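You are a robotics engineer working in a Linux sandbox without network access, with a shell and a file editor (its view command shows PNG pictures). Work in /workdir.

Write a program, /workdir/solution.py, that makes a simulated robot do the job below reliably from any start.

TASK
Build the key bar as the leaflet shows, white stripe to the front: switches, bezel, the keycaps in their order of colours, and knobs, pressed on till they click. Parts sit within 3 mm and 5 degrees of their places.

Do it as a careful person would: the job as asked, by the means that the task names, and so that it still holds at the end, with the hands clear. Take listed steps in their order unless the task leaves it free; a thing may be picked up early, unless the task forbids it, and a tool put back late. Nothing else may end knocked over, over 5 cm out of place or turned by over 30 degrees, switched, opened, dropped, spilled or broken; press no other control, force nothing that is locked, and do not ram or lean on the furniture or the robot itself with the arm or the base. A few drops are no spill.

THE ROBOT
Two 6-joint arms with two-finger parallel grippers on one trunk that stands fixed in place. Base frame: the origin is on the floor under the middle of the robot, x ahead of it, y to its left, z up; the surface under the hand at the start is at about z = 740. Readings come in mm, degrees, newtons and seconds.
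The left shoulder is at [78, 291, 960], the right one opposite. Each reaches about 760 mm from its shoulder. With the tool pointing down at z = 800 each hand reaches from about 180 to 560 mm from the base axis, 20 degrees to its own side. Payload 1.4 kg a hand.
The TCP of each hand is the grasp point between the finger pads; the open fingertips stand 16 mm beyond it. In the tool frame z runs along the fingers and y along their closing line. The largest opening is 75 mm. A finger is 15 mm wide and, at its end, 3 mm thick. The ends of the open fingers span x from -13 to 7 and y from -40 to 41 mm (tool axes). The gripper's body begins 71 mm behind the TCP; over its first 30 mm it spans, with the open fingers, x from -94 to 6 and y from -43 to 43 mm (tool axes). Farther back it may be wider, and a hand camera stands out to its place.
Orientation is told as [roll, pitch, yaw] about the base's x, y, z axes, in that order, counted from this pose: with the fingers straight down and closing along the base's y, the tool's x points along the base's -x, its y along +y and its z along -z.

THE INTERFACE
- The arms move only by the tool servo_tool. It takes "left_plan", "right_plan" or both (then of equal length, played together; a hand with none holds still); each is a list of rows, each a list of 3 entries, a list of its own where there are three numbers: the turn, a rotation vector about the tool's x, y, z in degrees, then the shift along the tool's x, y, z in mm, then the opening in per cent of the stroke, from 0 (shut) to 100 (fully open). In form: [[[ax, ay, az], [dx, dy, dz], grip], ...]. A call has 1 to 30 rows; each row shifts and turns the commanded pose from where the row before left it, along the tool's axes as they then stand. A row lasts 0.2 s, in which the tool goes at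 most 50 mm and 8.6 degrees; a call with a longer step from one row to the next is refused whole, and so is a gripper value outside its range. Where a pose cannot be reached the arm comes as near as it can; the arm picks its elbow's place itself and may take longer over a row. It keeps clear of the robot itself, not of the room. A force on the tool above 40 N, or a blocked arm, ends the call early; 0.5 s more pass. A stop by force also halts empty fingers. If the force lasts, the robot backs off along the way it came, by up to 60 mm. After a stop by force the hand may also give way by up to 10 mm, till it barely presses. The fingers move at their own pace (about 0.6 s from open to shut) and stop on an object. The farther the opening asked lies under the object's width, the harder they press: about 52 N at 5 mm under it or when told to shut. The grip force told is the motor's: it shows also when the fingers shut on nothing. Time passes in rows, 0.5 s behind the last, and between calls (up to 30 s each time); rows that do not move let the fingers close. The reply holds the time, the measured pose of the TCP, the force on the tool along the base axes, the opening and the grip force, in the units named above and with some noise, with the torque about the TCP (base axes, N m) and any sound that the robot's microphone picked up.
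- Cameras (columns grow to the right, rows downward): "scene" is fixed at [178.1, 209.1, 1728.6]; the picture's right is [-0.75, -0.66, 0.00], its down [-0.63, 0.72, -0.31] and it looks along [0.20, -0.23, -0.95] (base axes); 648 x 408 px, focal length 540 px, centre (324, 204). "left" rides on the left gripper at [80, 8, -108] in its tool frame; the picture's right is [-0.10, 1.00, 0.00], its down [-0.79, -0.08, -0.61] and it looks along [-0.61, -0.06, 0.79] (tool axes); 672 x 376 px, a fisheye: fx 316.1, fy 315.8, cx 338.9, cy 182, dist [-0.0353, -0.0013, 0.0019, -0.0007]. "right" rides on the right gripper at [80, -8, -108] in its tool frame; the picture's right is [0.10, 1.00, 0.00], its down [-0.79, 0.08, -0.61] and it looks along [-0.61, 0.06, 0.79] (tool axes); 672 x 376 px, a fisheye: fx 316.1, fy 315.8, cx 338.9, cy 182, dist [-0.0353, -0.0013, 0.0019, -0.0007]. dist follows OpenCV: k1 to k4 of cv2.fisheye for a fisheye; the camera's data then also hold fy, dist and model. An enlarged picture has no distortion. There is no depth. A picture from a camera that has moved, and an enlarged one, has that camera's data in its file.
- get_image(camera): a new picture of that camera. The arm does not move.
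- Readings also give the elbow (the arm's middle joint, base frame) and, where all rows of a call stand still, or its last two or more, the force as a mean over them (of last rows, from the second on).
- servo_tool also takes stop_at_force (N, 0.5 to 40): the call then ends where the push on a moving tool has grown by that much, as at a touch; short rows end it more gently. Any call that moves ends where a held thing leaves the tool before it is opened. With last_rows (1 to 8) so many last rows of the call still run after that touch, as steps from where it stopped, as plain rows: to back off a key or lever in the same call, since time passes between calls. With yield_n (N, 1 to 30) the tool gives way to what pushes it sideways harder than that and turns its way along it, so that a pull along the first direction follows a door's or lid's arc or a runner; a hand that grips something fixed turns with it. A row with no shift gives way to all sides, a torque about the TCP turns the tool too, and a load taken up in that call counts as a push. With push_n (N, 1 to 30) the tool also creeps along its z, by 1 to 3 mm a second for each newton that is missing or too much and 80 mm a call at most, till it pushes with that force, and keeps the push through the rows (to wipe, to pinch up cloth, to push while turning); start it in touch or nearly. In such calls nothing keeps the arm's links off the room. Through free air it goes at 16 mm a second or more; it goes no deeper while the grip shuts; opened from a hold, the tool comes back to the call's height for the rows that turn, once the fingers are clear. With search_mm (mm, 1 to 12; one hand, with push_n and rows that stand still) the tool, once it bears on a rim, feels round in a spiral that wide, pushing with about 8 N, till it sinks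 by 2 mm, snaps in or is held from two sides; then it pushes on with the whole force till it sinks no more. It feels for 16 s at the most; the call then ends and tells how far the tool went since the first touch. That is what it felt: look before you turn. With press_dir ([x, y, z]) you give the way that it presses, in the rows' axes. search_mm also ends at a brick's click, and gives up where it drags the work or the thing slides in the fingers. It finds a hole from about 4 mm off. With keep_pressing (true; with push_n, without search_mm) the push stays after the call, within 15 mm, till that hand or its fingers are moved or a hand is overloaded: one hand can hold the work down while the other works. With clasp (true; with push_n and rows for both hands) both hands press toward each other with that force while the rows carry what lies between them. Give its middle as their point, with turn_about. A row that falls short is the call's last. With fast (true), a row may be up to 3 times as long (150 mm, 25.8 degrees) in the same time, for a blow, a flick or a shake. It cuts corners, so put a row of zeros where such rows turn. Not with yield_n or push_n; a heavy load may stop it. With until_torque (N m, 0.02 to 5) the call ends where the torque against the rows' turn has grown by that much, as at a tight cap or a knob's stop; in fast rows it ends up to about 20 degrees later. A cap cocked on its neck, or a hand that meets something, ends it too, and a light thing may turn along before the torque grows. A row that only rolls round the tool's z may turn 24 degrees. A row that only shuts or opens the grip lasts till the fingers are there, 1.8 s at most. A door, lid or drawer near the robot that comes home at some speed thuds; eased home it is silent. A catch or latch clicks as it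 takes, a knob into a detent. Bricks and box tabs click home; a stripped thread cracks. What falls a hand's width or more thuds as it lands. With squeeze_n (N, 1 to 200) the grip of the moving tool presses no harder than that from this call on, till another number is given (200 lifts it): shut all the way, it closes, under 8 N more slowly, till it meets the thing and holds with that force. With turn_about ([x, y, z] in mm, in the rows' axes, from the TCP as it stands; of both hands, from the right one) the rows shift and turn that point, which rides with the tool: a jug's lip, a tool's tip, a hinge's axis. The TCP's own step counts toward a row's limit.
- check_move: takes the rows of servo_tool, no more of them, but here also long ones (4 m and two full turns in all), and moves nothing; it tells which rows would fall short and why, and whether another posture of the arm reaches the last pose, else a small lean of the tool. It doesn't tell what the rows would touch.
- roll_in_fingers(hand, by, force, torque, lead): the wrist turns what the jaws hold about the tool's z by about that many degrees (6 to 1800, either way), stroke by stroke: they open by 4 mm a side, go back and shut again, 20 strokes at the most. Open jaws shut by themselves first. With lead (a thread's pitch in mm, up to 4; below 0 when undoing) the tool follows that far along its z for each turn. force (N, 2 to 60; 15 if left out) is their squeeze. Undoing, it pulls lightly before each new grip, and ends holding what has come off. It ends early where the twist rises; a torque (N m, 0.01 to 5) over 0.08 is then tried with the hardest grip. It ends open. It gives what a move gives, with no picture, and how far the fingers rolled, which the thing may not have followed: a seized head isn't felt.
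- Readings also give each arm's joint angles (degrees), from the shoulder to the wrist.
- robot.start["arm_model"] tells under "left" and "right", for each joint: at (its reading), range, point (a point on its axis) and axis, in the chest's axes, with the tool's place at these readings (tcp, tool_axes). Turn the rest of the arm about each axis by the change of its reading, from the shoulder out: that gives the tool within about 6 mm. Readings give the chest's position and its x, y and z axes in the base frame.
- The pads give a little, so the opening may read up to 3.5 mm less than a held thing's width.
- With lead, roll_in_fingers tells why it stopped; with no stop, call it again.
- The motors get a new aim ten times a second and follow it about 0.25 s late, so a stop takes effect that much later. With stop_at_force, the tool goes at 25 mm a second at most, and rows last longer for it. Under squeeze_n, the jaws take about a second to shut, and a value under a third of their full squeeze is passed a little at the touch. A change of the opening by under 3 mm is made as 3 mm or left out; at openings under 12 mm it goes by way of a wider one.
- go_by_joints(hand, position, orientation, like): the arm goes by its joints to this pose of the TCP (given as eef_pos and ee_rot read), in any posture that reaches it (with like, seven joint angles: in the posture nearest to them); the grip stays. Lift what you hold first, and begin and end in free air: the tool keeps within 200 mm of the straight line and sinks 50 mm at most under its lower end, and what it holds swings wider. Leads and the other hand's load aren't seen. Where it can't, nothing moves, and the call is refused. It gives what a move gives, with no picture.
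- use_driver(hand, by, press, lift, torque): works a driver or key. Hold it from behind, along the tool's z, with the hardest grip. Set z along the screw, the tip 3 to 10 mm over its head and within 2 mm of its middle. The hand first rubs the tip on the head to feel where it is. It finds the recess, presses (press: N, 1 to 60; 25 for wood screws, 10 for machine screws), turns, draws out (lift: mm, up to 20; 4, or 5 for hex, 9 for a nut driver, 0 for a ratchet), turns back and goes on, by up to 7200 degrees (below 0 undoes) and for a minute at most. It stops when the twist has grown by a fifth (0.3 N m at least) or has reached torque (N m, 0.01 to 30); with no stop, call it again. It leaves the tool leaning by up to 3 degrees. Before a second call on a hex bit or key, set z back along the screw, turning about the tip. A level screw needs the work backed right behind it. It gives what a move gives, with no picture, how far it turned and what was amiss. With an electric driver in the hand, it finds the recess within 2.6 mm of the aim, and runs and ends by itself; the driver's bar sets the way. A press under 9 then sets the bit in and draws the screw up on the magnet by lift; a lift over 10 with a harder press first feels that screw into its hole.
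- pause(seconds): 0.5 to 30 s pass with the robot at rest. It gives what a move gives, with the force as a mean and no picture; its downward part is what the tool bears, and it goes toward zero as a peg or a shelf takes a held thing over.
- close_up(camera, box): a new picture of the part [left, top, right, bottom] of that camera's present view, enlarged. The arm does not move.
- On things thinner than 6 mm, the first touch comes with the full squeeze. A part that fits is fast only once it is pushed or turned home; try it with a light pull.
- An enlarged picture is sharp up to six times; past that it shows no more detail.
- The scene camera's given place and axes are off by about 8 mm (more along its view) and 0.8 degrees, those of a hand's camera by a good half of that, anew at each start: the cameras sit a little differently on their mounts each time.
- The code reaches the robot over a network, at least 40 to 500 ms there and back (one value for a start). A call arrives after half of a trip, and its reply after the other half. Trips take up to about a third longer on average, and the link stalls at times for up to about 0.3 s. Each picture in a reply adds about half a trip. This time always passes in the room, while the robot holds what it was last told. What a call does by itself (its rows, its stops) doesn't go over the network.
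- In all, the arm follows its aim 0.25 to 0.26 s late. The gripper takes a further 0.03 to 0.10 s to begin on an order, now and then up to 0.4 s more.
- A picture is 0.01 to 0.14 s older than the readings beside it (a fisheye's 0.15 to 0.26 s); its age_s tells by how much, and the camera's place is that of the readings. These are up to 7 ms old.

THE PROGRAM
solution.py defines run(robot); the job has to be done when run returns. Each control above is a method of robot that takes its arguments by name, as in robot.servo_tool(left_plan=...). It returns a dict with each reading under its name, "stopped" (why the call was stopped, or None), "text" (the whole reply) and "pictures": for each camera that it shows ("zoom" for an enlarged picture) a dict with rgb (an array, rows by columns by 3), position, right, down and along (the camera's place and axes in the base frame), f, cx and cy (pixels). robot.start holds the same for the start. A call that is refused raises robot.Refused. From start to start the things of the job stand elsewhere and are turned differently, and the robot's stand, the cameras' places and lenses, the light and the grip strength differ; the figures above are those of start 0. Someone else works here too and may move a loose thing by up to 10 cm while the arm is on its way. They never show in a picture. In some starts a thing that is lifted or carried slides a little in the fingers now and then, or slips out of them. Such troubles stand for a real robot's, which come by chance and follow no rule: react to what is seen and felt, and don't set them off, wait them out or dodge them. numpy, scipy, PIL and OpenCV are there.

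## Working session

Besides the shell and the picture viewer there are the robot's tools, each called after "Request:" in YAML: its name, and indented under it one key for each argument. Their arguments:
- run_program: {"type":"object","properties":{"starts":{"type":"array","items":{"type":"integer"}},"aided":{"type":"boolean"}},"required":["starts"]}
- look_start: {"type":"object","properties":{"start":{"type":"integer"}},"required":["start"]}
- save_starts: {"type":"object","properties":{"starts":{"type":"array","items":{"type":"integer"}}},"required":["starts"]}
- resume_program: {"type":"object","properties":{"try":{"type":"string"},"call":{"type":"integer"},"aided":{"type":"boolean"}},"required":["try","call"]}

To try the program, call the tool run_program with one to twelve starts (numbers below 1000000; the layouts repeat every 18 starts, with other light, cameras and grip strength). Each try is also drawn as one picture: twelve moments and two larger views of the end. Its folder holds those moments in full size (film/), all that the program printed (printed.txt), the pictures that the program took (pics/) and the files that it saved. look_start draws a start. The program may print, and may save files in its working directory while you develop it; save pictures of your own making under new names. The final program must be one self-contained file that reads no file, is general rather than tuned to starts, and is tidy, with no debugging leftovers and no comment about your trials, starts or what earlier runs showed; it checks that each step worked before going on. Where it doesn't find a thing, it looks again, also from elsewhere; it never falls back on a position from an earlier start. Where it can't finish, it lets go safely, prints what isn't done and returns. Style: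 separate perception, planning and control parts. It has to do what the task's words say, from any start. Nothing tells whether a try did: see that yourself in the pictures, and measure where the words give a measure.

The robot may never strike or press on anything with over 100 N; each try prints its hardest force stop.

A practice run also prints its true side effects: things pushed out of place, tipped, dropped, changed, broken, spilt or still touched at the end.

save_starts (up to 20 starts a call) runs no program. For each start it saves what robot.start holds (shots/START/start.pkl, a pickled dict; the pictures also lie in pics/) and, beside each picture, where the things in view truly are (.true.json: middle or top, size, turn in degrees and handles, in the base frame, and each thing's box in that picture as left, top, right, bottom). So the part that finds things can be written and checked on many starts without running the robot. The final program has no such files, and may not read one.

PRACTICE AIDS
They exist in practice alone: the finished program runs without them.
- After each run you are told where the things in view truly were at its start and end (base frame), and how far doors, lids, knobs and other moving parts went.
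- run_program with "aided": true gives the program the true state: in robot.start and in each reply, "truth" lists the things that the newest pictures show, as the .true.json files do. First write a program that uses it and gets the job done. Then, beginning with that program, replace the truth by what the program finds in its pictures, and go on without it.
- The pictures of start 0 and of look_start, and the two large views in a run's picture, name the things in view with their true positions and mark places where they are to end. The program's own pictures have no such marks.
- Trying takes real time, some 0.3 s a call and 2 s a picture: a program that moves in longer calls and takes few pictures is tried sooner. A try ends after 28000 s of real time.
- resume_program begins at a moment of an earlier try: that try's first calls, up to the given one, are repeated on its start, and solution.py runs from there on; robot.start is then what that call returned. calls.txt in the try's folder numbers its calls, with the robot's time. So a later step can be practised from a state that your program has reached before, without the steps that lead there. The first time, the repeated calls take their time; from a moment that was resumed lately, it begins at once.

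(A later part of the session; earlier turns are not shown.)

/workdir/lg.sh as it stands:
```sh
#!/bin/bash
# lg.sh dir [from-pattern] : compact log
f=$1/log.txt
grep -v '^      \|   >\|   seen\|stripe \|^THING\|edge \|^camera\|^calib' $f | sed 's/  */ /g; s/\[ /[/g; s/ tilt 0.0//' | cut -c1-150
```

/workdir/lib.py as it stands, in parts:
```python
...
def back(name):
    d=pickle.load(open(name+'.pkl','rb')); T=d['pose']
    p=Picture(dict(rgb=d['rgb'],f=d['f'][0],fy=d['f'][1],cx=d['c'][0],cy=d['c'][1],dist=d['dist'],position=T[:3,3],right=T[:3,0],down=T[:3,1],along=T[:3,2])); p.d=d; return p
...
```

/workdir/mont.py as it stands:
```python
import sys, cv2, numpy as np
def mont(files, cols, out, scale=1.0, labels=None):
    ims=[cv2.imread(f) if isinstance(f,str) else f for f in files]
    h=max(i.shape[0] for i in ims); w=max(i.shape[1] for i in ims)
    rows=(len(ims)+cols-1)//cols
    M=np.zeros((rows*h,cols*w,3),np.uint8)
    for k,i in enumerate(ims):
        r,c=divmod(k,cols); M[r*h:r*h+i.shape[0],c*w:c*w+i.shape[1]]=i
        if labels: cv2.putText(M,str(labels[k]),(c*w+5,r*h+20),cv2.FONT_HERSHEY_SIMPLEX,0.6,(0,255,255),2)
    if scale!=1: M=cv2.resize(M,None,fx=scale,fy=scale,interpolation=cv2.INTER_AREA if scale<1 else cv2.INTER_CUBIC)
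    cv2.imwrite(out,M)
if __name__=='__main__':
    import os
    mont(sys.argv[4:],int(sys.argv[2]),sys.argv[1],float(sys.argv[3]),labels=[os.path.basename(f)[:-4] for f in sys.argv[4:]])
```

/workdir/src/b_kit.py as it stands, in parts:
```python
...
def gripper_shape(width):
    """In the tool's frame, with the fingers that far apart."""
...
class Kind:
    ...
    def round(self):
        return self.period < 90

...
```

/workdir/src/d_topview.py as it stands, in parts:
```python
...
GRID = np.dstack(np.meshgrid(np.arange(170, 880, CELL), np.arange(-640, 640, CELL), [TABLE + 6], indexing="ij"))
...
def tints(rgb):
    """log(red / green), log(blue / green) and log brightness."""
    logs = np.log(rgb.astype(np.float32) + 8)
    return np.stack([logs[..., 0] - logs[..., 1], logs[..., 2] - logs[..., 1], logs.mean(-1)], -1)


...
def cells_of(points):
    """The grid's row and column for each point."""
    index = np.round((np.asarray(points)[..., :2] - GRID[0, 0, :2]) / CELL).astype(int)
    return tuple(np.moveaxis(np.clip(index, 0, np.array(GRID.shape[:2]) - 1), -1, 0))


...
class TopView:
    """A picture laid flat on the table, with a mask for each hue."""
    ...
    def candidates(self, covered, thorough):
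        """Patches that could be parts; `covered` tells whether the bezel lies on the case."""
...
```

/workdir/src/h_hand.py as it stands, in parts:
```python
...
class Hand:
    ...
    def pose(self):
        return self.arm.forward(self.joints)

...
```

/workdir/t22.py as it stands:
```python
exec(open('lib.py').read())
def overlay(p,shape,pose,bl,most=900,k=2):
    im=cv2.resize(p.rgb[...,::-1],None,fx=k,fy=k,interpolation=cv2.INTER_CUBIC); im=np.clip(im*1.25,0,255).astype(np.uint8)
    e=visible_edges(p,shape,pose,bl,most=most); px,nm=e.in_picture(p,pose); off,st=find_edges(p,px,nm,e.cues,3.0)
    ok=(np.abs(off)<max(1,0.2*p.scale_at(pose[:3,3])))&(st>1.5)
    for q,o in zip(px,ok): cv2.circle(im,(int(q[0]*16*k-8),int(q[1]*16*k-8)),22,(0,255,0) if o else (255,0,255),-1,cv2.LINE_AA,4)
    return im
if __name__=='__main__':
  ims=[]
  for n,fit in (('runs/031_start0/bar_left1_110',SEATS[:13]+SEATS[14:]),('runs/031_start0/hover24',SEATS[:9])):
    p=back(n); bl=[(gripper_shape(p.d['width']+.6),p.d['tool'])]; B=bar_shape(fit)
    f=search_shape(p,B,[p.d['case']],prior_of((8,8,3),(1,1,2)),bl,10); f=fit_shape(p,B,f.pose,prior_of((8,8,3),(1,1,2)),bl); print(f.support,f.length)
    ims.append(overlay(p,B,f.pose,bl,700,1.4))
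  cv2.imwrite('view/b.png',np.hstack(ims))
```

```bash
cd /workdir && grep -n "case\|stripe\|calib\|SETBACK\|edge" runs/037_start7/log.txt | cut -c1-200; tail -20 runs/037_start7/log.txt; python3 mont.py view/b.png 2 1.0 runs/037_start7/047_seen.jpg runs/037_start7/054_seen.jpg runs/037_start7/046_view.jpg runs/037_start7/001_view.jpg
```

```text
97:   seen [339.59 226.95] 740.0 case -> case 0.98 1054 2
111:   seen [335.98 226.24] 740.0 case -> case 0.99 1004 2
127:   seen [336.33 236.13] 740.0 case -> case 0.98 797 1
143:   seen [341. 242.] 740.0 case -> case 0.99 971 1
167:calibration left [ 0.06  2.38 -1.53  1.82  0.41 -1.91  3.41  4.65  2.07 -0.54 -1.01] 44 [0.91 1.03 0.92 0.27 0.3  0.25]
168:calibration right [ 0.76  2.48 -1.69 -1.07 -0.7  -3.04 -3.39 -4.66  4.29  0.32 -1.24] 44 [0.91 1.03 0.92 0.27 0.3  0.25]
169:   edge 0.15 251.0
187:   seen [324.5 251. ] 740.0 case -> case 0.99 1036 0
216:   edge 0.15 251.0
232:SETBACK the case and its stripe were not found
308:   seen [323.  255.5] 740.0 case -> case 0.99 1045 1
312:   seen [321.5  251.75] 740.0 case -> case 0.98 979 1
320:   seen [324.5  253.25] 740.0 case -> case 0.99 903 0
330:   edge 0.16 248.00436376623207
348:   seen [324.5  250.25] 740.0 case -> case 0.99 971 0
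   > 161_view
      193.6 r n7 [ 285.3 -358.6  954.4] F [-2.  1. -0.] w 0.0 
      196.2 l n10 [ 335.9   38.9 1003.1] F [-0.  2. -2.] w 0.0 
   > 162_view
   seen [777.05 447.58] 740.0 blue keycap -> blue keycap 0.61 50 146
   > 163_seen
   seen [398.75 251.75] 740.0 switch -> switch 0.74 90 92
   > 164_seen
      201.2 l n6 [ 486.8  171.5 1002.6] F [ 1. -1.  1.] w 0.0 
   > 165_view
   seen [665.82 435.67] 740.0 switch -> None 0.0 0 0
   > 166_seen
      205.4 l n5 [572.8 244.3 915.5] F [ 2. -1.  1.] w 0.0 
   > 167_view
      207.9 l n7 [413.4 338.5 981.4] F [2. 0. 0.] w 0.0 
   > 168_view
      210.0 l n5 [265.1 321.3 990.1] F [1. 1. 1.] w 0.0 
   > 169_view
   seen [752.38 393.12] 740.0 switch -> knob 0.57 49 94
   > 170_seen
```

View /workdir/view/b.png

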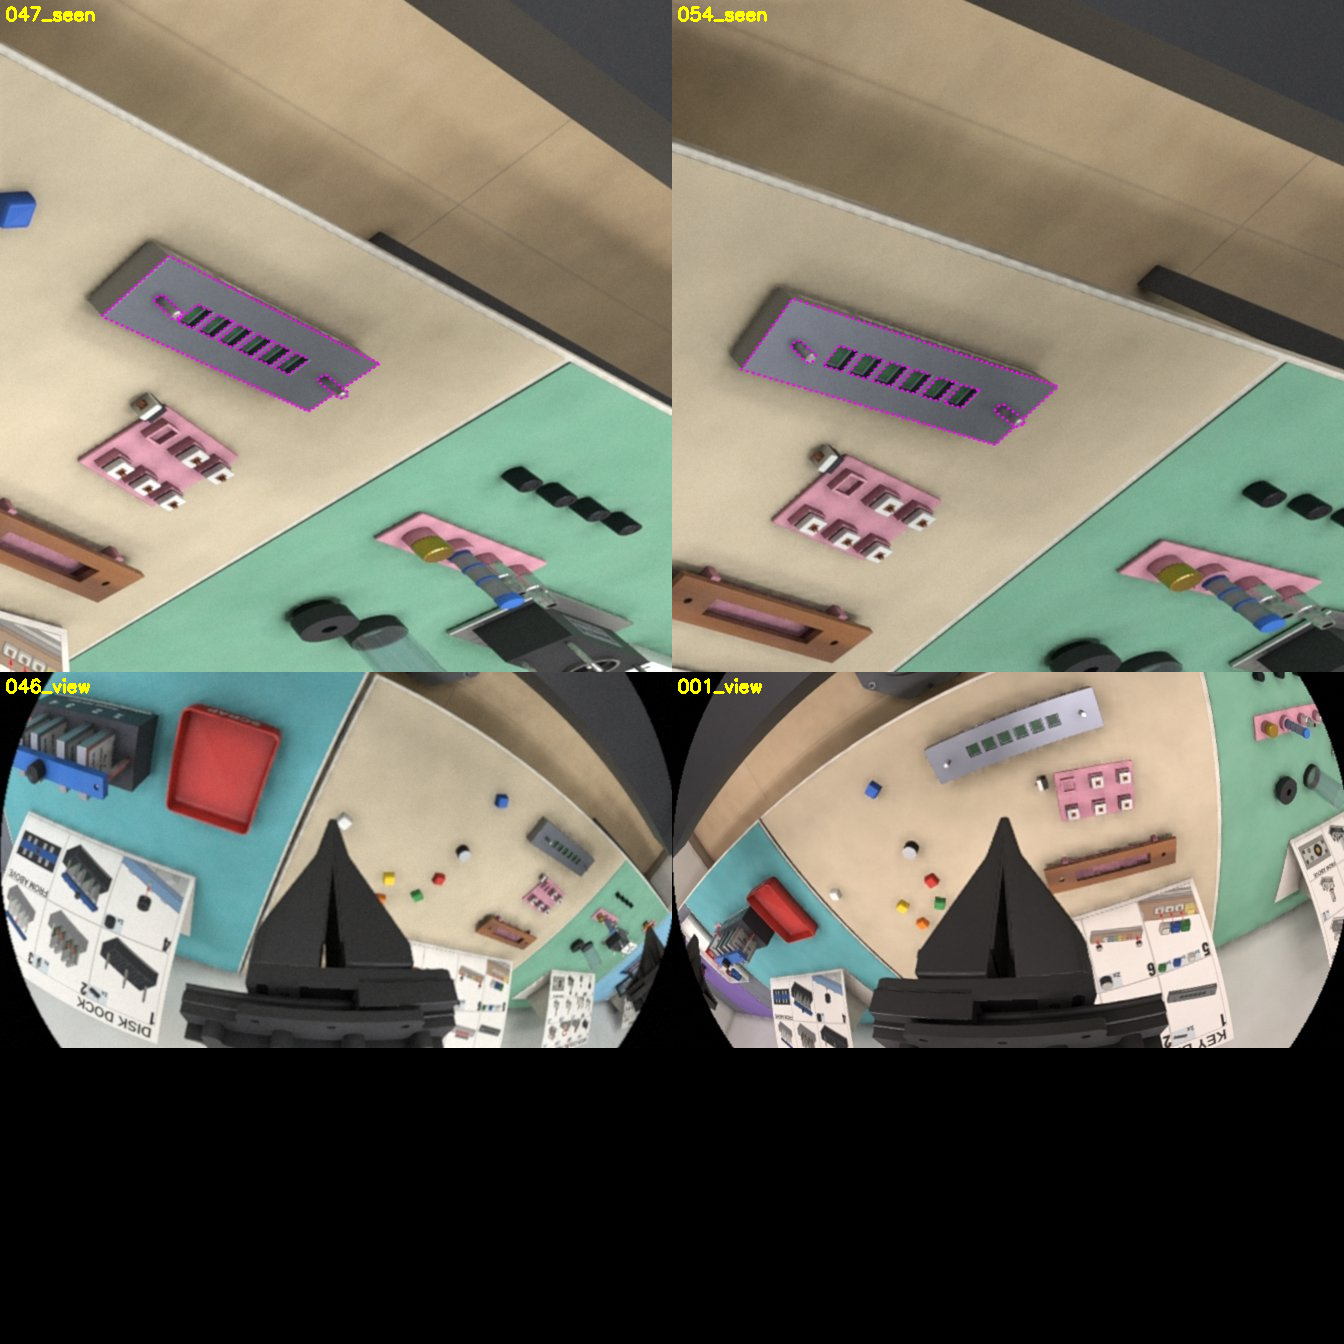

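```bash
cd /workdir && free -m; nproc; cat /sys/fs/cgroup/memory.max 2>/dev/null; ls runs/037_start7 | grep -v "seen\|view"; cat lib.py; cat t26.py | head -40; ls runs/037_start7/film
```

```text
               total        used        free      shared  buff/cache   available
Mem:            3984         393        3531          13         304        3591
Swap:              0           0           0
2
082_scene.png
083_scene.pkl
099_scene.png
100_scene.pkl
149_scene.png
150_scene.pkl
calibration.pkl
calls.txt
film
film.png
log.txt
pics
printed.txt
solution.py
import pickle, sys, time, os, json, glob
exec(open('/workdir/devhooks.py').read())
for _f in sorted(glob.glob('/workdir/src/*.py')):
    exec(compile(open(_f).read(),_f,'exec'))
np.set_printoptions(precision=2,suppress=True,linewidth=170)
def back(name):
    d=pickle.load(open(name+'.pkl','rb')); T=d['pose']
    p=Picture(dict(rgb=d['rgb'],f=d['f'][0],fy=d['f'][1],cx=d['c'][0],cy=d['c'][1],dist=d['dist'],position=T[:3,3],right=T[:3,0],down=T[:3,1],along=T[:3,2])); p.d=d; return p
def truth(start):
    out=[]
    for f in sorted(glob.glob(f'/workdir/shots/{start%18}/pics/*.true.json')):
        d=json.load(open(f)); d=d if isinstance(d,list) else d['things']
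        for t in d:
            if not any(t['name']==o['name'] and t['centre']==o['centre'] for o in out): out.append(t)
    return out
def true_pose(t):
    z=dict(case=760,bezel=753,switch=752,keycap=740,knob=740)[t['name'].split()[-1]]
    return make_pose((*t['centre'][:2],z),(0,0,t['yaw']))
__name__='x'
exec(open('t22.py').read())
def blockers_of(p):
    out=[]
    for solids,T in p.d['blockers']: s=Shape(); s.solids=solids; out.append((s,T))
    return out
def try2(picture, patch, thing, blockers):
    shape=thing.shape
    guesses=[settled(shape, patch.pose @ turn(z=yaw) @ shift(*-shape.middle), picture.eye, thing.support+dz) for yaw in (-5,0,5) for dz in (-16,0,16)]
    prior=prior_of((20,20,16),(5,5,10))
    fit=search_shape(picture,shape,guesses,prior,blockers,21,5)
    for reach in (5,3,1):
        f=fit_shape(picture, shape, fit.pose, prior, blockers, reach)
        if f.merit>=fit.merit or reach==1: fit=f
    return fit
ims=[]
for n in sorted(glob.glob('runs/036_start3/*_seen.pkl')):
    p=back(n[:-4]); pose,size,sup,kinds=p.d['patch']
    if kinds[0] not in('case','bezel'): continue
    K=CASE if kinds[0]=='case' else BEZEL; k=int(n.split('/')[-1][:3]); bl=blockers_of(p)
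    patch=Patch(pose,size,sup,[K]); th=Thing(K,K.shape,pose,TABLE if K is CASE else sup)
    f=try_as(p,patch,th,[0],bl); g=try2(p,patch,th,bl)
    print(k,K.name,size.round(),round(f.support,2),round(f.length),P(f.pose),'|',round(g.support,2),round(g.length),P(g.pose))
    if len(ims)<6: ims.append(overlay(p,K.shape,g.pose,bl,600,0.7))
while len(ims)<6: ims.append(ims[0]*0)
cv2.imwrite('view/b.png',np.vstack([np.hstack(ims[:3]),np.hstack(ims[3:6])]))
00_0s.png
01_17s.png
02_28s.png
03_46s.png
04_56s.png
05_78s.png
06_95s.png
07_122s.png
08_137s.png
09_160s.png
10_182s.png
11_211s.png
```

```bash
cd /workdir && cat > t27.py <<'EOF'
from lib import *
import resource
def blockers_of(p):
    return [(gripper_shape(p.d['width']),p.d['tool'])]
def paint(top):
    col=dict(mat=(150,190,220),red=(0,0,255),orange=(0,128,255),yellow=(0,255,255),green=(0,160,0),blue=(255,0,0),brown=(30,70,120),pink=(200,150,255),grey=(128,128,128),mint=(170,230,150),teal=(180,180,0),dark=(30,30,30),white=(255,255,255))
    im=np.zeros(GRID.shape,np.uint8)
    for n,c in col.items(): im[top.masks[n]]=c
    return im[::-1,::-1].copy()
if __name__=='__main__':
    ims=[]
    for n in sys.argv[1:]:
        p=back(n); t=time.time(); top=TopView(p,blockers_of(p)); c=top.candidates(False,False)
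        print(n,round(time.time()-t,2),[(q.kinds[0].name,q.pose[:2,3].round(),q.size.round()) for q in c if q.kinds[0].long], top.tints[cells_of((323,235+70))], top.tints[cells_of((323,235-70))])
        ims.append(paint(top))
    cv2.imwrite('view/b.png',np.vstack(ims))
    print(resource.getrusage(0).ru_maxrss/1e3)
EOF
python3 t27.py runs/037_start7/001_view runs/037_start7/015_view runs/037_start7/042_view
```

```text
runs/037_start7/001_view 0.48 [('bezel', array([566., 314.]), array([193.,  55.]))] [-0.1   0.23  0.09] [-0.1   0.22 -0.19]
runs/037_start7/015_view 0.4 [('bezel', array([552., 304.]), array([206.,  54.]))] [-0.1   0.22 -0.1 ] [-0.1   0.22  0.08]
runs/037_start7/042_view 0.39 [] [-0.09  0.23  0.05] [-0.1   0.22 -0.01]
266.432
```

View /workdir/view/b.png

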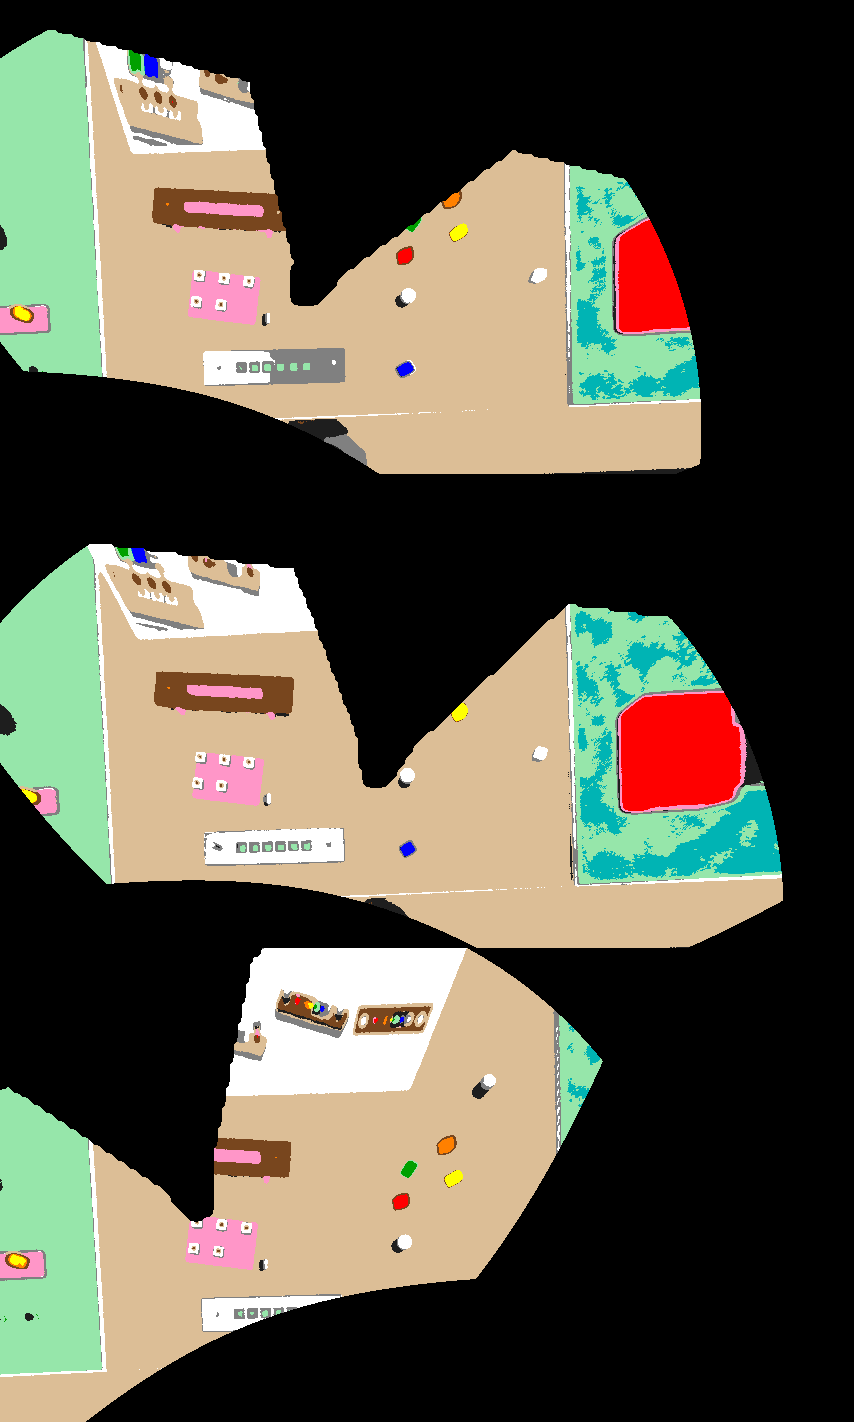

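```bash
cd /workdir && cat runs/037_start13/printed.txt; ./lg.sh runs/037_start13 | grep -n "SEAT\|SETBACK" ; ./lg.sh runs/037_start13 | awk '/SEAT 9/,/SETBACK/' | head -70
```

```text
Setback: the switch is not where it was.
Setback: the yellow keycap is not on its seat.
Setback: the next yellow keycap was not found.
Setback: the next yellow keycap was not found.
Setback: the next yellow keycap was not found.
Not done: yellow keycap, green keycap, blue keycap, white keycap, knob, knob
31:SEAT 0 switch 211.0
55:SEAT 1 switch 242.8
77:SEAT 2 switch 272.3
100:SEAT 3 switch 301.8
121:SEAT 4 switch 328.1
146:SEAT 5 switch 356.9
161:SETBACK the switch is not where it was
163:SEAT 5 switch 495.7
186:SEAT 6 bezel 539.5
261:SEAT 7 red keycap 633.0
282:SEAT 8 orange keycap 671.5
299:SEAT 9 yellow keycap 696.1
325:SETBACK the yellow keycap is not on its seat
327:SEAT 9 yellow keycap 841.5
331:SETBACK the next yellow keycap was not found
333:SEAT 9 yellow keycap 962.0
337:SETBACK the next yellow keycap was not found
339:SEAT 9 yellow keycap 1089.6
343:SETBACK the next yellow keycap was not found
SEAT 9 yellow keycap 696.1
PLAN 0.0 last [345.23 20.8 765.98] yaw -179.9 tilt 1.5
TAKE yellow keycap [452.3 -57.8 740. ] yaw -170.7 right x 0 tilt 0 joints [36.98 61.69 65.68 54. 89.37 -62.36]
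 located yellow keycap [-1.95 -1.29 -0.62 0.16 -0.51 -0.12] 1.0 82
 located yellow keycap [-1.27 1.65 -0.8 -0.33 0.03 0.09] 1.0 90
 pick miss [-1.7 -2.19 -0.49 -0.04 -0.04 -0.05]
 located yellow keycap [0.45 -0.69 0.31 -0.49 -0.17 -0.16] 1.0 90
 pick miss [1.07 0.4 -0.09 0.2 -0.31 0.1 ]
 hoist short 5.3
 held [0. -0.37 0.15 0.58 -0. -1.06] 0.95 41 
 rivals [0.58 0.78 0.66 0.56]
 located case [-1.17 -0.7 2.22 -0.1 0.27 0.42] 0.74 790
 held [0.07 -0.27 0.28 0.31 -0.07 -0.71] 0.6 27 
 bar 0.94 456 SIGHT [0.21 -6.27 38.03 0.34 0.07 0.02] F -1.1
 held [0.02 -0.1 0.58 0.28 -0.08 -0.73] 0.95 43 
 bar 0.87 401 SIGHT [-0.75 -3.49 5.33 0.7 0.24 0.15] F 3.0
 farther 1.2
 aim [0. 0.]
 held [-0.02 0.11 0.94 0.14 -0.31 -0.83] 0.96 44 
 bar 0.78 381 SIGHT [0.68 2.07 2.17 0.04 0. -0.02] F 2.6
 held [-0.13 -0.07 1.09 0.33 -0.98 -2.19] 0.83 41 
 bar 0.81 404 SIGHT [0.97 2.11 2.29 -0.4 -0.38 -1.37] F -0.6
 inspect yellow keycap [0.14 0.29 0.01 -0.33 -0.09 -1.23] 0.14 12 bar 0.72
 rivals [0.64 0.78 0.81 0.43]
 located case [3.05 -2.05 1.29 0.6 0.2 -0.57] 0.72 658
 inspect yellow keycap [0.36 1.81 2.01 1.05 -0. -0.33] 0.29 17 bar 0.89
SETBACK the yellow keycap is not on its seat
SEAT 9 yellow keycap 841.5
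 rivals [0.66 0.76 0.74 0.44]
 located case [-0.42 -3.06 1.74 0.26 0.19 -0.11] 0.69 611
 inspect yellow keycap [0.3 1.85 1.54 0.78 0.06 -0.29] 0.27 16 bar 0.91
SETBACK the next yellow keycap was not found
SEAT 9 yellow keycap 962.0
 rivals [0.6 0.81 0.71 0.49]
 located case [-2.74 0.76 1.74 -0.05 0.35 -0.33] 0.69 631
 inspect yellow keycap [0.35 2.02 0.38 -0.36 0.08 -0.16] 0.26 15 bar 0.9
SETBACK the next yellow keycap was not found
SEAT 9 yellow keycap 1089.6
 rivals [0.59 0.8 0.75 0.44]
 located case [0.21 -3.71 1.7 0.24 0.18 -0.1 ] 0.73 664
 inspect yellow keycap [0.11 1.85 1.45 0.77 0.07 -0.13] 0.26 15 bar 0.9
SETBACK the next yellow keycap was not found
```

```bash
cd /workdir && cat runs/037_start12/printed.txt; ./lg.sh runs/037_start12 | grep -n "SEAT\|SETBACK" ; ./lg.sh runs/037_start12 | awk '/SEAT 7/,/SETBACK/' | head -50
```

```text
Setback: the switch did not go on.
Setback: the bezel is not where it was.
Setback: the fingers did not come round the bezel.
Setback: the fingers did not come round the bezel.
Setback: the red keycap is not on its seat.
Setback: the next red keycap was not found.
Setback: the next red keycap was not found.
Setback: the next red keycap was not found.
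Not done: red keycap, orange keycap, yellow keycap, green keycap, blue keycap, white keycap, knob, knob
38:SEAT 0 switch 154.5
59:SEAT 1 switch 191.1
80:SEAT 2 switch 217.1
108:SEAT 3 switch 253.2
141:SEAT 4 switch 289.1
185:SEAT 5 switch 340.9
267:SETBACK the switch did not go on
274:SEAT 5 switch 480.8
325:SEAT 6 bezel 557.3
329:SETBACK the bezel is not where it was
331:SEAT 6 bezel 616.0
351:SETBACK the fingers did not come round the bezel
353:SEAT 6 bezel 705.7
373:SETBACK the fingers did not come round the bezel
375:SEAT 6 bezel 794.7
418:SEAT 7 red keycap 868.6
438:SETBACK the red keycap is not on its seat
440:SEAT 7 red keycap 1021.4
444:SETBACK the next red keycap was not found
446:SEAT 7 red keycap 1148.5
450:SETBACK the next red keycap was not found
452:SEAT 7 red keycap 1270.6
456:SETBACK the next red keycap was not found
SEAT 7 red keycap 868.6
PLAN 0.8 last [378.34 47.85 765.68] yaw -0.1 tilt 0.7
TAKE red keycap [450.68 -175. 740. ] yaw -143.2 right x 0 tilt 0 joints [12.78 50.27 88.14 43.13 89.58 66. ]
 located red keycap [0.43 0.12 -2.7 0.07 -0.29 0.09] 1.0 83
 located red keycap [-0.73 0.54 0.41 0.33 0.23 0.14] 1.0 90
 pick miss [0.97 -1.31 -0.52 -0.15 -0.35 -0.42]
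 hoist short 2.8
 held [-0.06 0.04 0.58 -0.15 -0.61 0.17] 1.0 48 
 rivals [0.8 0.96 0.85 0.61]
 located case [-0.82 3.09 0.46 0.02 -0.16 0.39] 0.79 903
 held [-0.09 0.11 0.44 -0.29 -0.99 0.25] 0.79 38 
 bar 0.65 251 SIGHT [5.78 -0.53 34.64 -0.22 -1.51 -0.28] F -0.5
 held [0.02 0.03 0.5 -0.25 -1.11 -0.42] 0.93 45 
 bar 0.48 193 SIGHT [0.23 0.83 2.02 0.91 -0.29 -0.62] F 0.5
 held [0.24 -0.02 2.19 -4.4 0.77 -3.59] 0.8 44 SLID
 bar 0.41 160 SIGHT [1.77 1.12 0.01 -1.26 -4.95 -3.85] F -0.6
 inspect red keycap [0.36 0.23 -2.7 0.18 0.12 1.08] 0.05 4 bar 0.34
 rivals [0.53 0.69 0.52 0.4 ]
 located case [1.72 -9.32 0.06 0.12 0.05 -0.47] 0.63 496
 inspect red keycap [-0.05 -0.15 -0.58 0.04 -0.02 -0.31] 0.01 1 bar 0.56
SETBACK the red keycap is not on its seat
SEAT 7 red keycap 1021.4
 rivals [0.56 0.65 0.5 0.48]
 located case [0.23 -1.83 1.23 0.34 0.02 0.25] 0.62 546
 inspect red keycap [-0.36 -0.83 -2.35 -0. -0.09 0.26] 0.3 24 bar 0.55
SETBACK the next red keycap was not found
SEAT 7 red keycap 1148.5
 rivals [0.56 0.69 0.57 0.52]
 located case [1.09 -1.76 1.34 0.31 0.07 0.24] 0.62 586
 inspect red keycap [-0.37 -0.95 -2.44 0.08 -0.09 -0.25] 0.32 26 bar 0.53
SETBACK the next red keycap was not found
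SEAT 7 red keycap 1270.6
 rivals [0.63 0.74 0.49 0.47]
 located case [-1.62 -0.75 1.32 0.33 0.01 0.14] 0.61 528
 inspect red keycap [-0.4 -0.82 -2.46 -0.04 -0.1 0.02] 0.32 25 bar 0.52
SETBACK the next red keycap was not found
```

```bash
cd /workdir && awk '/SEAT 9/,/SETBACK/' runs/037_start13/log.txt | head -75 | cut -c1-140 | tail -48; echo; awk '/SEAT 7/,/SETBACK/' runs/037_start12/log.txt | head -58 | cut -c1-140 | tail -40
```

```text
   bar 0.94 456 SIGHT [ 0.21 -6.27 38.03  0.34  0.07  0.02] F -1.1
   > 360_sight
      713.9 r n9 [345.   29.1 791.3] F [-0.  0.  3.] w 17.6 
      trim [-2.04  2.64 -0.  ] [ 1.09 -2.58  0.  ]
   held [ 0.02 -0.1   0.58  0.28 -0.08 -0.73] 0.95 43 
   > 361_held
   bar 0.87 401 SIGHT [-0.75 -3.49  5.33  0.7   0.24  0.15] F 3.0
   > 362_sight
   farther 1.2
   aim [0. 0.]
      716.8 r n9 [350.5  27.4 788.5] F [-0.  1.  3.] w 17.6 
      trim [ 0.78 -1.52 -0.  ] [ 0.59 -1.6   0.  ]
   held [-0.02  0.11  0.94  0.14 -0.31 -0.83] 0.96 44 
   > 363_held
   bar 0.78 381 SIGHT [ 0.68  2.07  2.17  0.04  0.   -0.02] F 2.6
   > 364_sight
      718.4 r n3 [349.6  27.9 787.6] F [0. 2. 7.] w 17.6 
      719.6 r n3 [349.   28.5 786.5] F [ 0.  2. 14.] w 17.6 
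      720.8 r n3 [348.5  28.6 785.5] F [ 0. -0. 19.] w 17.6 
      722.1 r n3 [348.   28.8 784.3] F [ 1. -0. 25.] w 17.6 
      723.3 r n3 [345.8  28.  782. ] F [-0. -0. 29.] w 17.6 
      724.6 r n3 [344.4  27.2 777.3] F [ 2.  0. 31.] w 17.6 
      726.0 r n4 [349.1  27.2 789. ] F [-3. -2. -1.] w 17.6 
   held [-0.13 -0.07  1.09  0.33 -0.98 -2.19] 0.83 41 
   > 365_held
   bar 0.81 404 SIGHT [ 0.97  2.11  2.29 -0.4  -0.38 -1.37] F -0.6
   > 366_sight
      727.6 r n2 [350.1  28.7 789.6] F [1. 2. 1.] w 27.7 
      728.9 r n3 [349.8  27.9 821.8] F [-1. -2. -1.] w 27.7 
   inspect yellow keycap [ 0.14  0.29  0.01 -0.33 -0.09 -1.23] 0.14 12 bar 0.72
   > 367_inspect
      733.7 r n19 [ 294.3 -359.4  955.5] F [ 2. -0.  0.] w 27.7 
      738.0 l n18 [344.7   9.3 835.1] F [-2.  2. -0.] w 0.0 
   rivals [0.64 0.78 0.81 0.43]
   located case [ 3.05 -2.05  1.29  0.6   0.2  -0.57] 0.72 658
   > 368_locate
   inspect yellow keycap [ 0.36  1.81  2.01  1.05 -0.   -0.33] 0.29 17 bar 0.89
   > 369_inspect
SETBACK the yellow keycap is not on its seat
SEAT 9 yellow keycap 841.5
      859.5 l n22 [346.4  10.5 831.5] F [-1.  1.  0.] w 0.0 
   rivals [0.66 0.76 0.74 0.44]
   located case [-0.42 -3.06  1.74  0.26  0.19 -0.11] 0.69 611
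   > 433_locate
   inspect yellow keycap [ 0.3   1.85  1.54  0.78  0.06 -0.29] 0.27 16 bar 0.91
   > 434_inspect
SETBACK the next yellow keycap was not found
SEAT 9 yellow keycap 962.0

   located case [-0.82  3.09  0.46  0.02 -0.16  0.39] 0.79 903
   > 475_locate
   held [-0.09  0.11  0.44 -0.29 -0.99  0.25] 0.79 38 
   > 476_held
   bar 0.65 251 SIGHT [ 5.78 -0.53 34.64 -0.22 -1.51 -0.28] F -0.5
   > 477_sight
      892.0 r n9 [390.   74.2 794.4] F [-1.  0.  0.] w 17.6 
      trim [ 0.37 -0.63  0.97] [-0.74  0.91 -0.63]
   held [ 0.02  0.03  0.5  -0.25 -1.11 -0.42] 0.93 45 
   > 478_held
   bar 0.48 193 SIGHT [ 0.23  0.83  2.02  0.91 -0.29 -0.62] F 0.5
   > 479_sight
      893.6 r n3 [389.7  73.7 790.4] F [-0. -2.  5.] w 17.6 
      894.9 r n3 [389.4  74.3 789.1] F [ 2.  3. 14.] w 17.6 
      896.2 r n3 [388.8  74.3 787.4] F [-2.  0. 19.] w 17.6 
      897.5 r n3 [387.4  74.  784.3] F [ 2.  2. 22.] w 17.6 
      898.7 r n3 [386.   75.2 782.9] F [ 2.  2. 29.] w 17.6 
      900.0 r n3 [385.1  74.5 777.9] F [ 1. -1. 29.] w 17.6 
      901.5 r n4 [390.2  73.  790.5] F [-1. -1. -1.] w 17.6 
   held [ 0.24 -0.02  2.19 -4.4   0.77 -3.59] 0.8 44 SLID
   > 480_held
   bar 0.41 160 SIGHT [ 1.77  1.12  0.01 -1.26 -4.95 -3.85] F -0.6
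   > 481_sight
      903.5 r n2 [390.6  73.  790.5] F [0. 1. 0.] w 27.6 
      904.7 r n3 [391.6  71.4 825. ] F [-1.  1. -0.] w 27.6 
   inspect red keycap [ 0.36  0.23 -2.7   0.18  0.12  1.08] 0.05 4 bar 0.34
   > 482_inspect
      909.6 r n19 [ 306.  -358.   953.6] F [1. 0. 1.] w 27.6 
      913.9 l n18 [391.   45.9 834.6] F [-1.  2. -0.] w 0.0 
   rivals [0.53 0.69 0.52 0.4 ]
   located case [ 1.72 -9.32  0.06  0.12  0.05 -0.47] 0.63 496
   > 483_locate
   inspect red keycap [-0.05 -0.15 -0.58  0.04 -0.02 -0.31] 0.01 1 bar 0.56
   > 484_inspect
SETBACK the red keycap is not on its seat
SEAT 7 red keycap 1021.4
      1037.2 l n23 [391.6  37.1 834.3] F [-1.  1.  0.] w 0.0 
   rivals [0.56 0.65 0.5  0.48]
   located case [ 0.23 -1.83  1.23  0.34  0.02  0.25] 0.62 546
   > 552_locate
```

```bash
cd /workdir && python3 mont.py view/b.png 3 0.75 runs/037_start13/364_sight.jpg runs/037_start13/367_inspect.jpg runs/037_start13/369_inspect.jpg runs/037_start12/479_sight.jpg runs/037_start12/481_sight.jpg runs/037_start12/484_inspect.jpg
```

```text
(no output)
```

View /workdir/view/b.png

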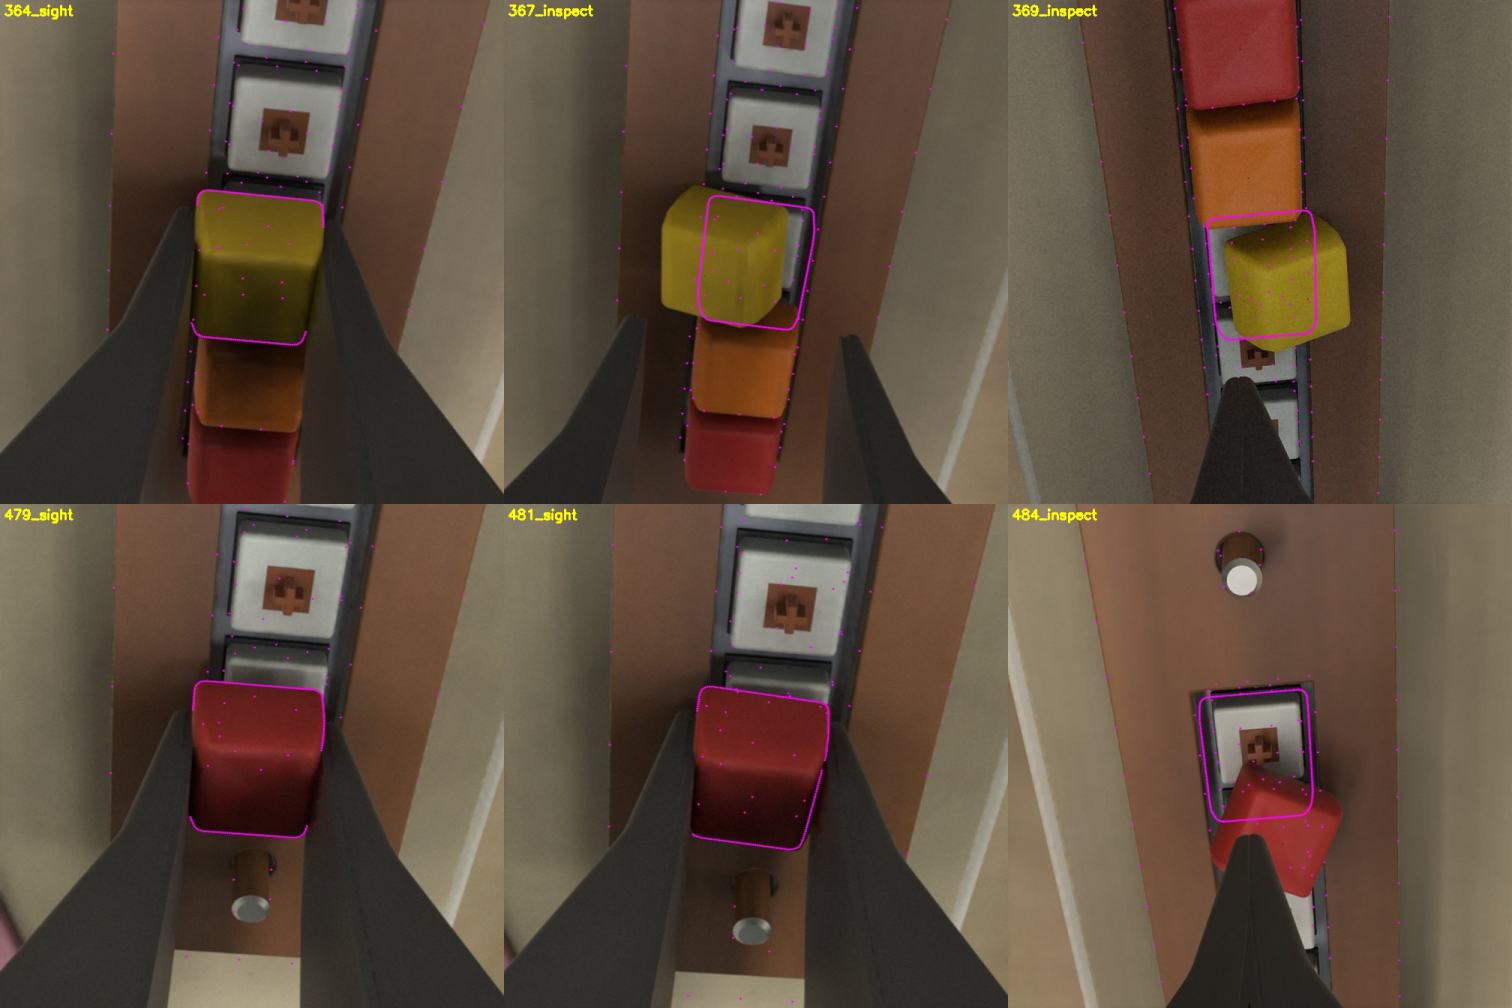

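```bash
cd /workdir && ./lg.sh runs/037_start12 | sed -n 185,418p | grep -v "^ held\|aim\|farther" | cut -c1-120 | head -170
```

```text
SEAT 5 switch 340.9
PLAN 1.2 last [378.22 -49.3 761.4 ] yaw 179.8 tilt 0.2
TAKE switch [494.49 92.89 752.3 ] yaw -164.7 left x 0 tilt 10 joints [27.35 59.62 63.5 51.19 82.36 -46.86]
 located switch [-1.6 -0.13 0.74 0.1 -0.07 0.97] 0.91 133
 located switch [0.05 -0.42 -0.14 -0.51 -0.57 0.31] 0.89 139
 pick miss [1.02 -0.11 1.16 -0.25 -0.48 -0.18]
 hoist short 5.8
 rivals [0.48 0.64 0.86 0.82]
 located case [0.74 -2.64 0.82 -0.24 0.06 -0.15] 0.9 689
 bar 0.88 215 SIGHT [-3.49 -2.97 36.24 -1.61 1.03 0.84] F 0.0
 bar 0.89 276 SIGHT [0.31 -0.05 7.15 -0.6 -0.67 0.83] F 5.7
 bar 0.91 283 SIGHT [1.18 -0.52 5.63 -0.07 -0.83 0.71] F 6.7
 bar 0.9 298 SIGHT [-0.13 -0.16 4.48 -0.45 -0.8 -0.33] F 4.8
 bar 0.88 300 SIGHT [-0.38 2.7 6.06 0.91 0.07 -0.69] F 5.9
 bar 0.85 290 SIGHT [-0.07 -2.59 3.9 0.23 0.1 0.28] F 5.3
 bar 0.85 271 SIGHT [2.33 -0.33 4.77 0.35 -0.07 -0.51] F 4.6
 bar 0.85 271 SIGHT [2.01 -0.39 4.84 0.63 -0.31 -0.7 ] F 6.5
 bar 0.88 286 SIGHT [0.86 -0.22 4.72 0.78 -0.62 -0.76] F 5.1
 bar 0.92 294 SIGHT [-0.12 -0.12 4.44 0.33 -0.26 -1.17] F 4.3
 bar 0.8 278 SIGHT [0.6 0.48 5.36 0.67 -0.61 -0.16] F 4.6
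 bar 0.9 306 SIGHT [-0.64 2.76 5.77 0.46 -0.39 -0.77] F 4.5
 bar 0.91 307 SIGHT [-0.3 1.59 4.64 0.08 -0.24 0.42] F 4.6
 bar 0.86 311 SIGHT [-0.8 0.86 4.08 0.54 -0.78 -0.04] F 4.2
 bar 0.87 321 SIGHT [-0.82 0.34 4.18 0.42 -0.68 -0.1 ] F 4.2
 bar 0.83 292 SIGHT [-1.01 -0.81 5.41 -0.04 -0.41 -0.07] F 4.9
 bar 0.82 282 SIGHT [0.3 -0.16 5.49 0.21 -0.65 -0.48] F 5.7
 bar 0.86 296 SIGHT [1.27 0.44 5.17 0.27 -0.77 -0.88] F 4.3
 bar 0.88 321 SIGHT [-0.6 0.64 3.73 -0.2 -0.78 0.01] F 4.3
SETBACK the switch did not go on
 set down [0.3 0.35 0.72 -0.04 -0.4 -0.77] 3.6
 touch down [0.3 0.35 0.72 -0.04 -0.4 -0.77] 3.6
 located switch [-0.83 1.49 3.2 0.3 -0.04 -4.61] 0.8 124
work spot [381.05 -5.9 760. ] yaw -90.3 16.2 stay 16.2
SEAT 5 switch 480.8
 rivals [0.29 0.39 0.58 0.45]
 located case [-1.68 8.05 -0.89 -0.18 -0.14 0.39] 0.88 518
 inspect switch [0.97 -0.48 2.54 -0.62 1.2 0.35] 0.39 55 bar 0.92
PLAN 0.6 last [379.41 -45.48 759.25] yaw -180.0 tilt 0.2
TAKE switch [466.17 22.51 744.6 ] yaw -34.5 left x 0 tilt 0 joints [29.72 64.35 57.37 59.42 89.63 85.18]
 located switch [-0.74 -4.98 1.4 -1.03 0.49 -0.86] 0.74 110
 located switch [0.86 0.24 0.35 0.21 -0.49 -0.14] 0.77 114
 pick miss [-0.85 2.11 -2.95 -0.22 0.11 0.99]
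 located switch [-0.43 0.83 -0.48 -0.03 0.08 0.04] 0.76 114
 pick miss [1.08 -0.02 2.92 -0.33 -0.05 0.94]
 located switch [-0.17 -0.33 0.2 0.03 0.01 -0.01] 0.76 115
 pick miss [1.46 -0.29 1.98 -0.45 -0.22 0.94]
 located switch [0.45 0.1 -0.13 0.24 -0.07 0.06] 0.75 112
 pick miss [-0.45 0.39 -1.26 -0.48 -0.44 0.87]
 located switch [-0.73 0.06 -0.34 0.08 0.05 0.11] 0.75 113
 pick miss [-0.46 0.06 0.45 -0.39 -0.13 0.67]
 hoist short 6.6
 rivals [0.65 0.85 0.95 0.81]
 located case [-1.77 -5.23 2.77 -0.14 -0.03 -0.39] 0.85 728
 bar 0.9 288 SIGHT [-8.07 0.86 32.71 -0.57 0.69 0.28] F 0.2
 bar 0.88 285 SIGHT [1.74 -0.68 6.6 0.62 -0.67 -0.89] F 6.2
 bar 0.89 290 SIGHT [1.17 -1.85 6.14 0.14 -0.07 -0.83] F 4.1
 bar 0.93 315 SIGHT [-3.74 -4.07 5.37 -0.11 0.03 -1.11] F 7.8
 bar 0.9 284 SIGHT [3.18 1.63 5.03 -0.37 0.58 0.59] F 4.7
 bar 0.87 293 SIGHT [-3.99 -0.78 6.45 -0.01 -0.35 -0.2 ] F 7.1
 bar 0.86 300 SIGHT [1.19 3.16 3.92 0.1 0.33 -0.27] F 3.1
 bar 0.89 302 SIGHT [-0.48 0.98 3.46 0.18 -0.09 -0.36] F 4.5
 bar 0.85 299 SIGHT [1.15 -0.14 -1.47 -0.09 -0.96 -0.38] F -2.2
 inspect switch [-0.22 0.05 0.53 0.17 0.11 -0.21] 0.9 128 bar 0.86
SEAT 6 bezel 557.3
PLAN 6.8 stage [512. -90. 740.] yaw -60.0
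TAKE bezel [680.52 21.43 740. ] yaw -95.4 right x 80.3 tilt 54 joints [27.46 75.18 52.88 4.49 115.52 21.47]
 located bezel [-20.81 -5.7 3.9 0.3 -2.17 -0.36] 0.48 262
SETBACK the bezel is not where it was
work spot [383.87 -2.63 760. ] yaw -90.2 15.8 stay 15.8
SEAT 6 bezel 616.0
PLAN 6.8 stage [512. -90. 740.] yaw -60.0
TAKE bezel [664.41 36.31 752.6 ] yaw -95.7 right x 80.3 tilt 54 joints [29.63 71.48 57.19 4.69 117.29 23.29]
 located bezel [-1.85 3.58 2.24 -0.41 0.45 -4.02] 0.67 385
 located bezel [-9.04 0.81 0.45 0.2 -0.09 -2.21] 0.65 358
 pick miss [13.13 -2.92 7.75 0.3 -0.42 2.35]
 located bezel [-5.3 2.8 0.24 0.22 0.1 0.01] 0.88 458
 pick miss [6.06 -1.31 4.54 0.41 -0.27 0.07]
 located bezel [-4.35 1.86 -0.53 0.16 -0.06 0.58] 0.78 412
 pick miss [6.86 -1.8 3.79 0.84 -0.93 -0.29]
 located bezel [-0.76 0.8 0.5 0.14 -0.24 0.07] 0.91 489
 pick miss [2.63 3.31 3.54 1.13 -1.24 0.23]
 located bezel [-0.48 -0.89 -0.19 0.01 0.04 0.55] 0.9 499
 pick miss [-0.44 1.75 3.54 1.06 -1.11 -0.39]
 located bezel [8.89 -2.44 -0.37 0.37 0.99 4.99] 0.93 436
 pick miss [-19.13 2.17 0.07 0.23 -0.78 -4.98]
 located bezel [-0.92 -1.38 0.49 -0.19 -1.13 0.95] 0.88 473
 pick miss [0.23 2.93 3.94 0.59 -1.55 -0.86]
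 located bezel [-3.54 -0.63 -0.37 -0.05 0.35 -0.42] 0.78 418
 pick miss [3.99 1.07 3.71 0.64 -1.22 0.76]
SETBACK the fingers did not come round the bezel
work spot [382.57 1.28 760. ] yaw -90.3 16.0 stay 16.0
SEAT 6 bezel 705.7
PLAN 6.9 stage [512. -90. 740.] yaw -60.0
TAKE bezel [673.49 37.26 752.6 ] yaw -92.7 right x 80.3 tilt 54 joints [28.51 73.94 52.48 5.58 114.21 20.25]
 located bezel [-2.28 3.76 1.23 -0.51 -0.88 -3.63] 0.7 416
 located bezel [-3.18 -0.41 0.61 1.05 0.51 2.26] 0.87 441
 pick miss [-2.07 -2.31 -2.91 0.47 -0.34 -2.08]
 located bezel [-3.55 -2.78 -0.37 0.02 0.82 -0.33] 0.92 465
 pick miss [1.75 1.7 -1.77 0.09 -0.29 0.41]
 located bezel [-2.42 -0.73 -0.12 -0. 0.54 -0.31] 0.93 479
 pick miss [0.98 -0.04 -1.51 -0.03 0.03 0.66]
 located bezel [-4.33 -0.99 -0.23 0.08 1.14 -2.86] 0.88 490
 pick miss [8.9 -0.58 1.15 -0.03 0.03 3.52]
 located bezel [-0.78 1.57 0.49 -0.08 -0.47 -0.72] 0.94 403
 pick miss [4.2 -2.97 -0.55 0.27 -0.04 0.98]
 located bezel [-3.69 0.19 -0.19 0.05 0.22 -1.61] 0.9 485
 pick miss [5.63 -0.02 0.72 0.18 -0.05 1.8 ]
 located bezel [-3.7 0.77 -0.48 -0.01 -0.13 -1.44] 0.88 471
 pick miss [4.39 -1.38 0.48 -0. -0.1 1.57]
 located bezel [-3.45 0.85 0.07 0.01 -0.08 -2.59] 0.91 393
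 pick miss [6.43 -2.27 -0.62 0.33 -0.07 2.62]
SETBACK the fingers did not come round the bezel
work spot [379.45 2.59 760. ] yaw -90.2 15.9 stay 15.9
SEAT 6 bezel 794.7
PLAN 6.5 stage [512. -90. 740.] yaw -60.0
TAKE bezel [654.88 28.96 752.6 ] yaw -100.6 right x 80.3 tilt 48 joints [29.67 71.68 52.25 17.43 118.02 30.12]
 located bezel [-4.64 6.03 2.21 0.34 -0.63 0.26] 0.73 407
 located bezel [-0.8 -1.26 -0.23 -0.24 0.21 -2.38] 0.71 401
 pick miss [4.06 -0.39 -0.48 0.36 0.18 2.74]
 located bezel [-1.02 0.23 -0.02 -0.06 0.06 -1.93] 0.71 391
 pick miss [3.22 0.1 0.78 0.53 -0.18 2.05]
 located bezel [-0.28 -0.8 -0.18 -0.12 0.06 -1.25] 0.72 390
 pick miss [2.77 0.55 -0.9 0.22 -0.19 1.4 ]
 located bezel [-0.68 -1.56 0.65 0.18 0. 0. ] 0.7 393
 pick miss [1.92 0.4 0.49 0.38 -0.05 0.14]
 hoist short 9.4
 set down [-0.62 1.18 0.58 -0.02 -0.38 0.54] 4.0
 touch down [-0.62 1.18 0.58 -0.02 -0.38 0.54] 4.0
 located bezel [2.08 1.76 2.81 0.34 -0.44 2.32] 0.94 567
PLAN 0.3 last [379.45 2.59 760. ] yaw -90.2
TAKE bezel [517.55 -79.52 740. ] yaw -57.1 right x 0 tilt 0 joints [31.3 69.29 50.41 61.65 89.12 -91.58]
 located bezel [-5.74 -7.41 -0.28 -0.79 -0.87 0.25] 0.91 645
 located bezel [-0.29 -2.71 -0.96 0.17 -0.01 -0.32] 0.9 638
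 pick miss [0.93 3.55 2.32 0.21 -0.1 0.06]
 located bezel [-0.51 0.88 -0.01 -0.02 -0.06 0.1 ] 0.9 604
 pick miss [0.47 -2.41 0.05 0.18 -0.01 -0.34]
 located bezel [0.41 -0.32 0.04 -0.01 0.03 -0.02] 0.89 600
 pick miss [2.03 -1.27 0.07 0.4 -0.34 -0.23]
 located bezel [0.01 2.35 0.38 -0.07 0.03 0.23] 0.89 603
 pick miss [-0.41 -2.51 -0.21 0.11 -0.03 0.15]
 located bezel [-0.89 -1.51 -0.32 0.07 -0.02 -0.14] 0.88 596
 pick miss [-0.12 1.99 -0.45 0.18 0.03 0.58]
 hoist short 8.9
 rivals [0.63 0.71 0.62 0.49]
 located case [-2.26 -0.56 1.4 -0.43 -0.33 0.15] 0.78 878
 bar 0.85 833 SIGHT [1.05 -61.77 34.51 -1.24 -0.14 0.18] F -0.6
 bar 0.67 494 SIGHT [-1.31 -0.03 13.1 0.67 0.27 0.29] F 0.3
 bar 0.73 579 SIGHT [-0.44 -0.22 -0.08 0.33 -0.12 0.14] F 0.4
 inspect bezel [0.02 -0.06 0.19 0.67 -0.49 0.17] 0.97 669 bar 0.59
SEAT 7 red keycap 868.6
```

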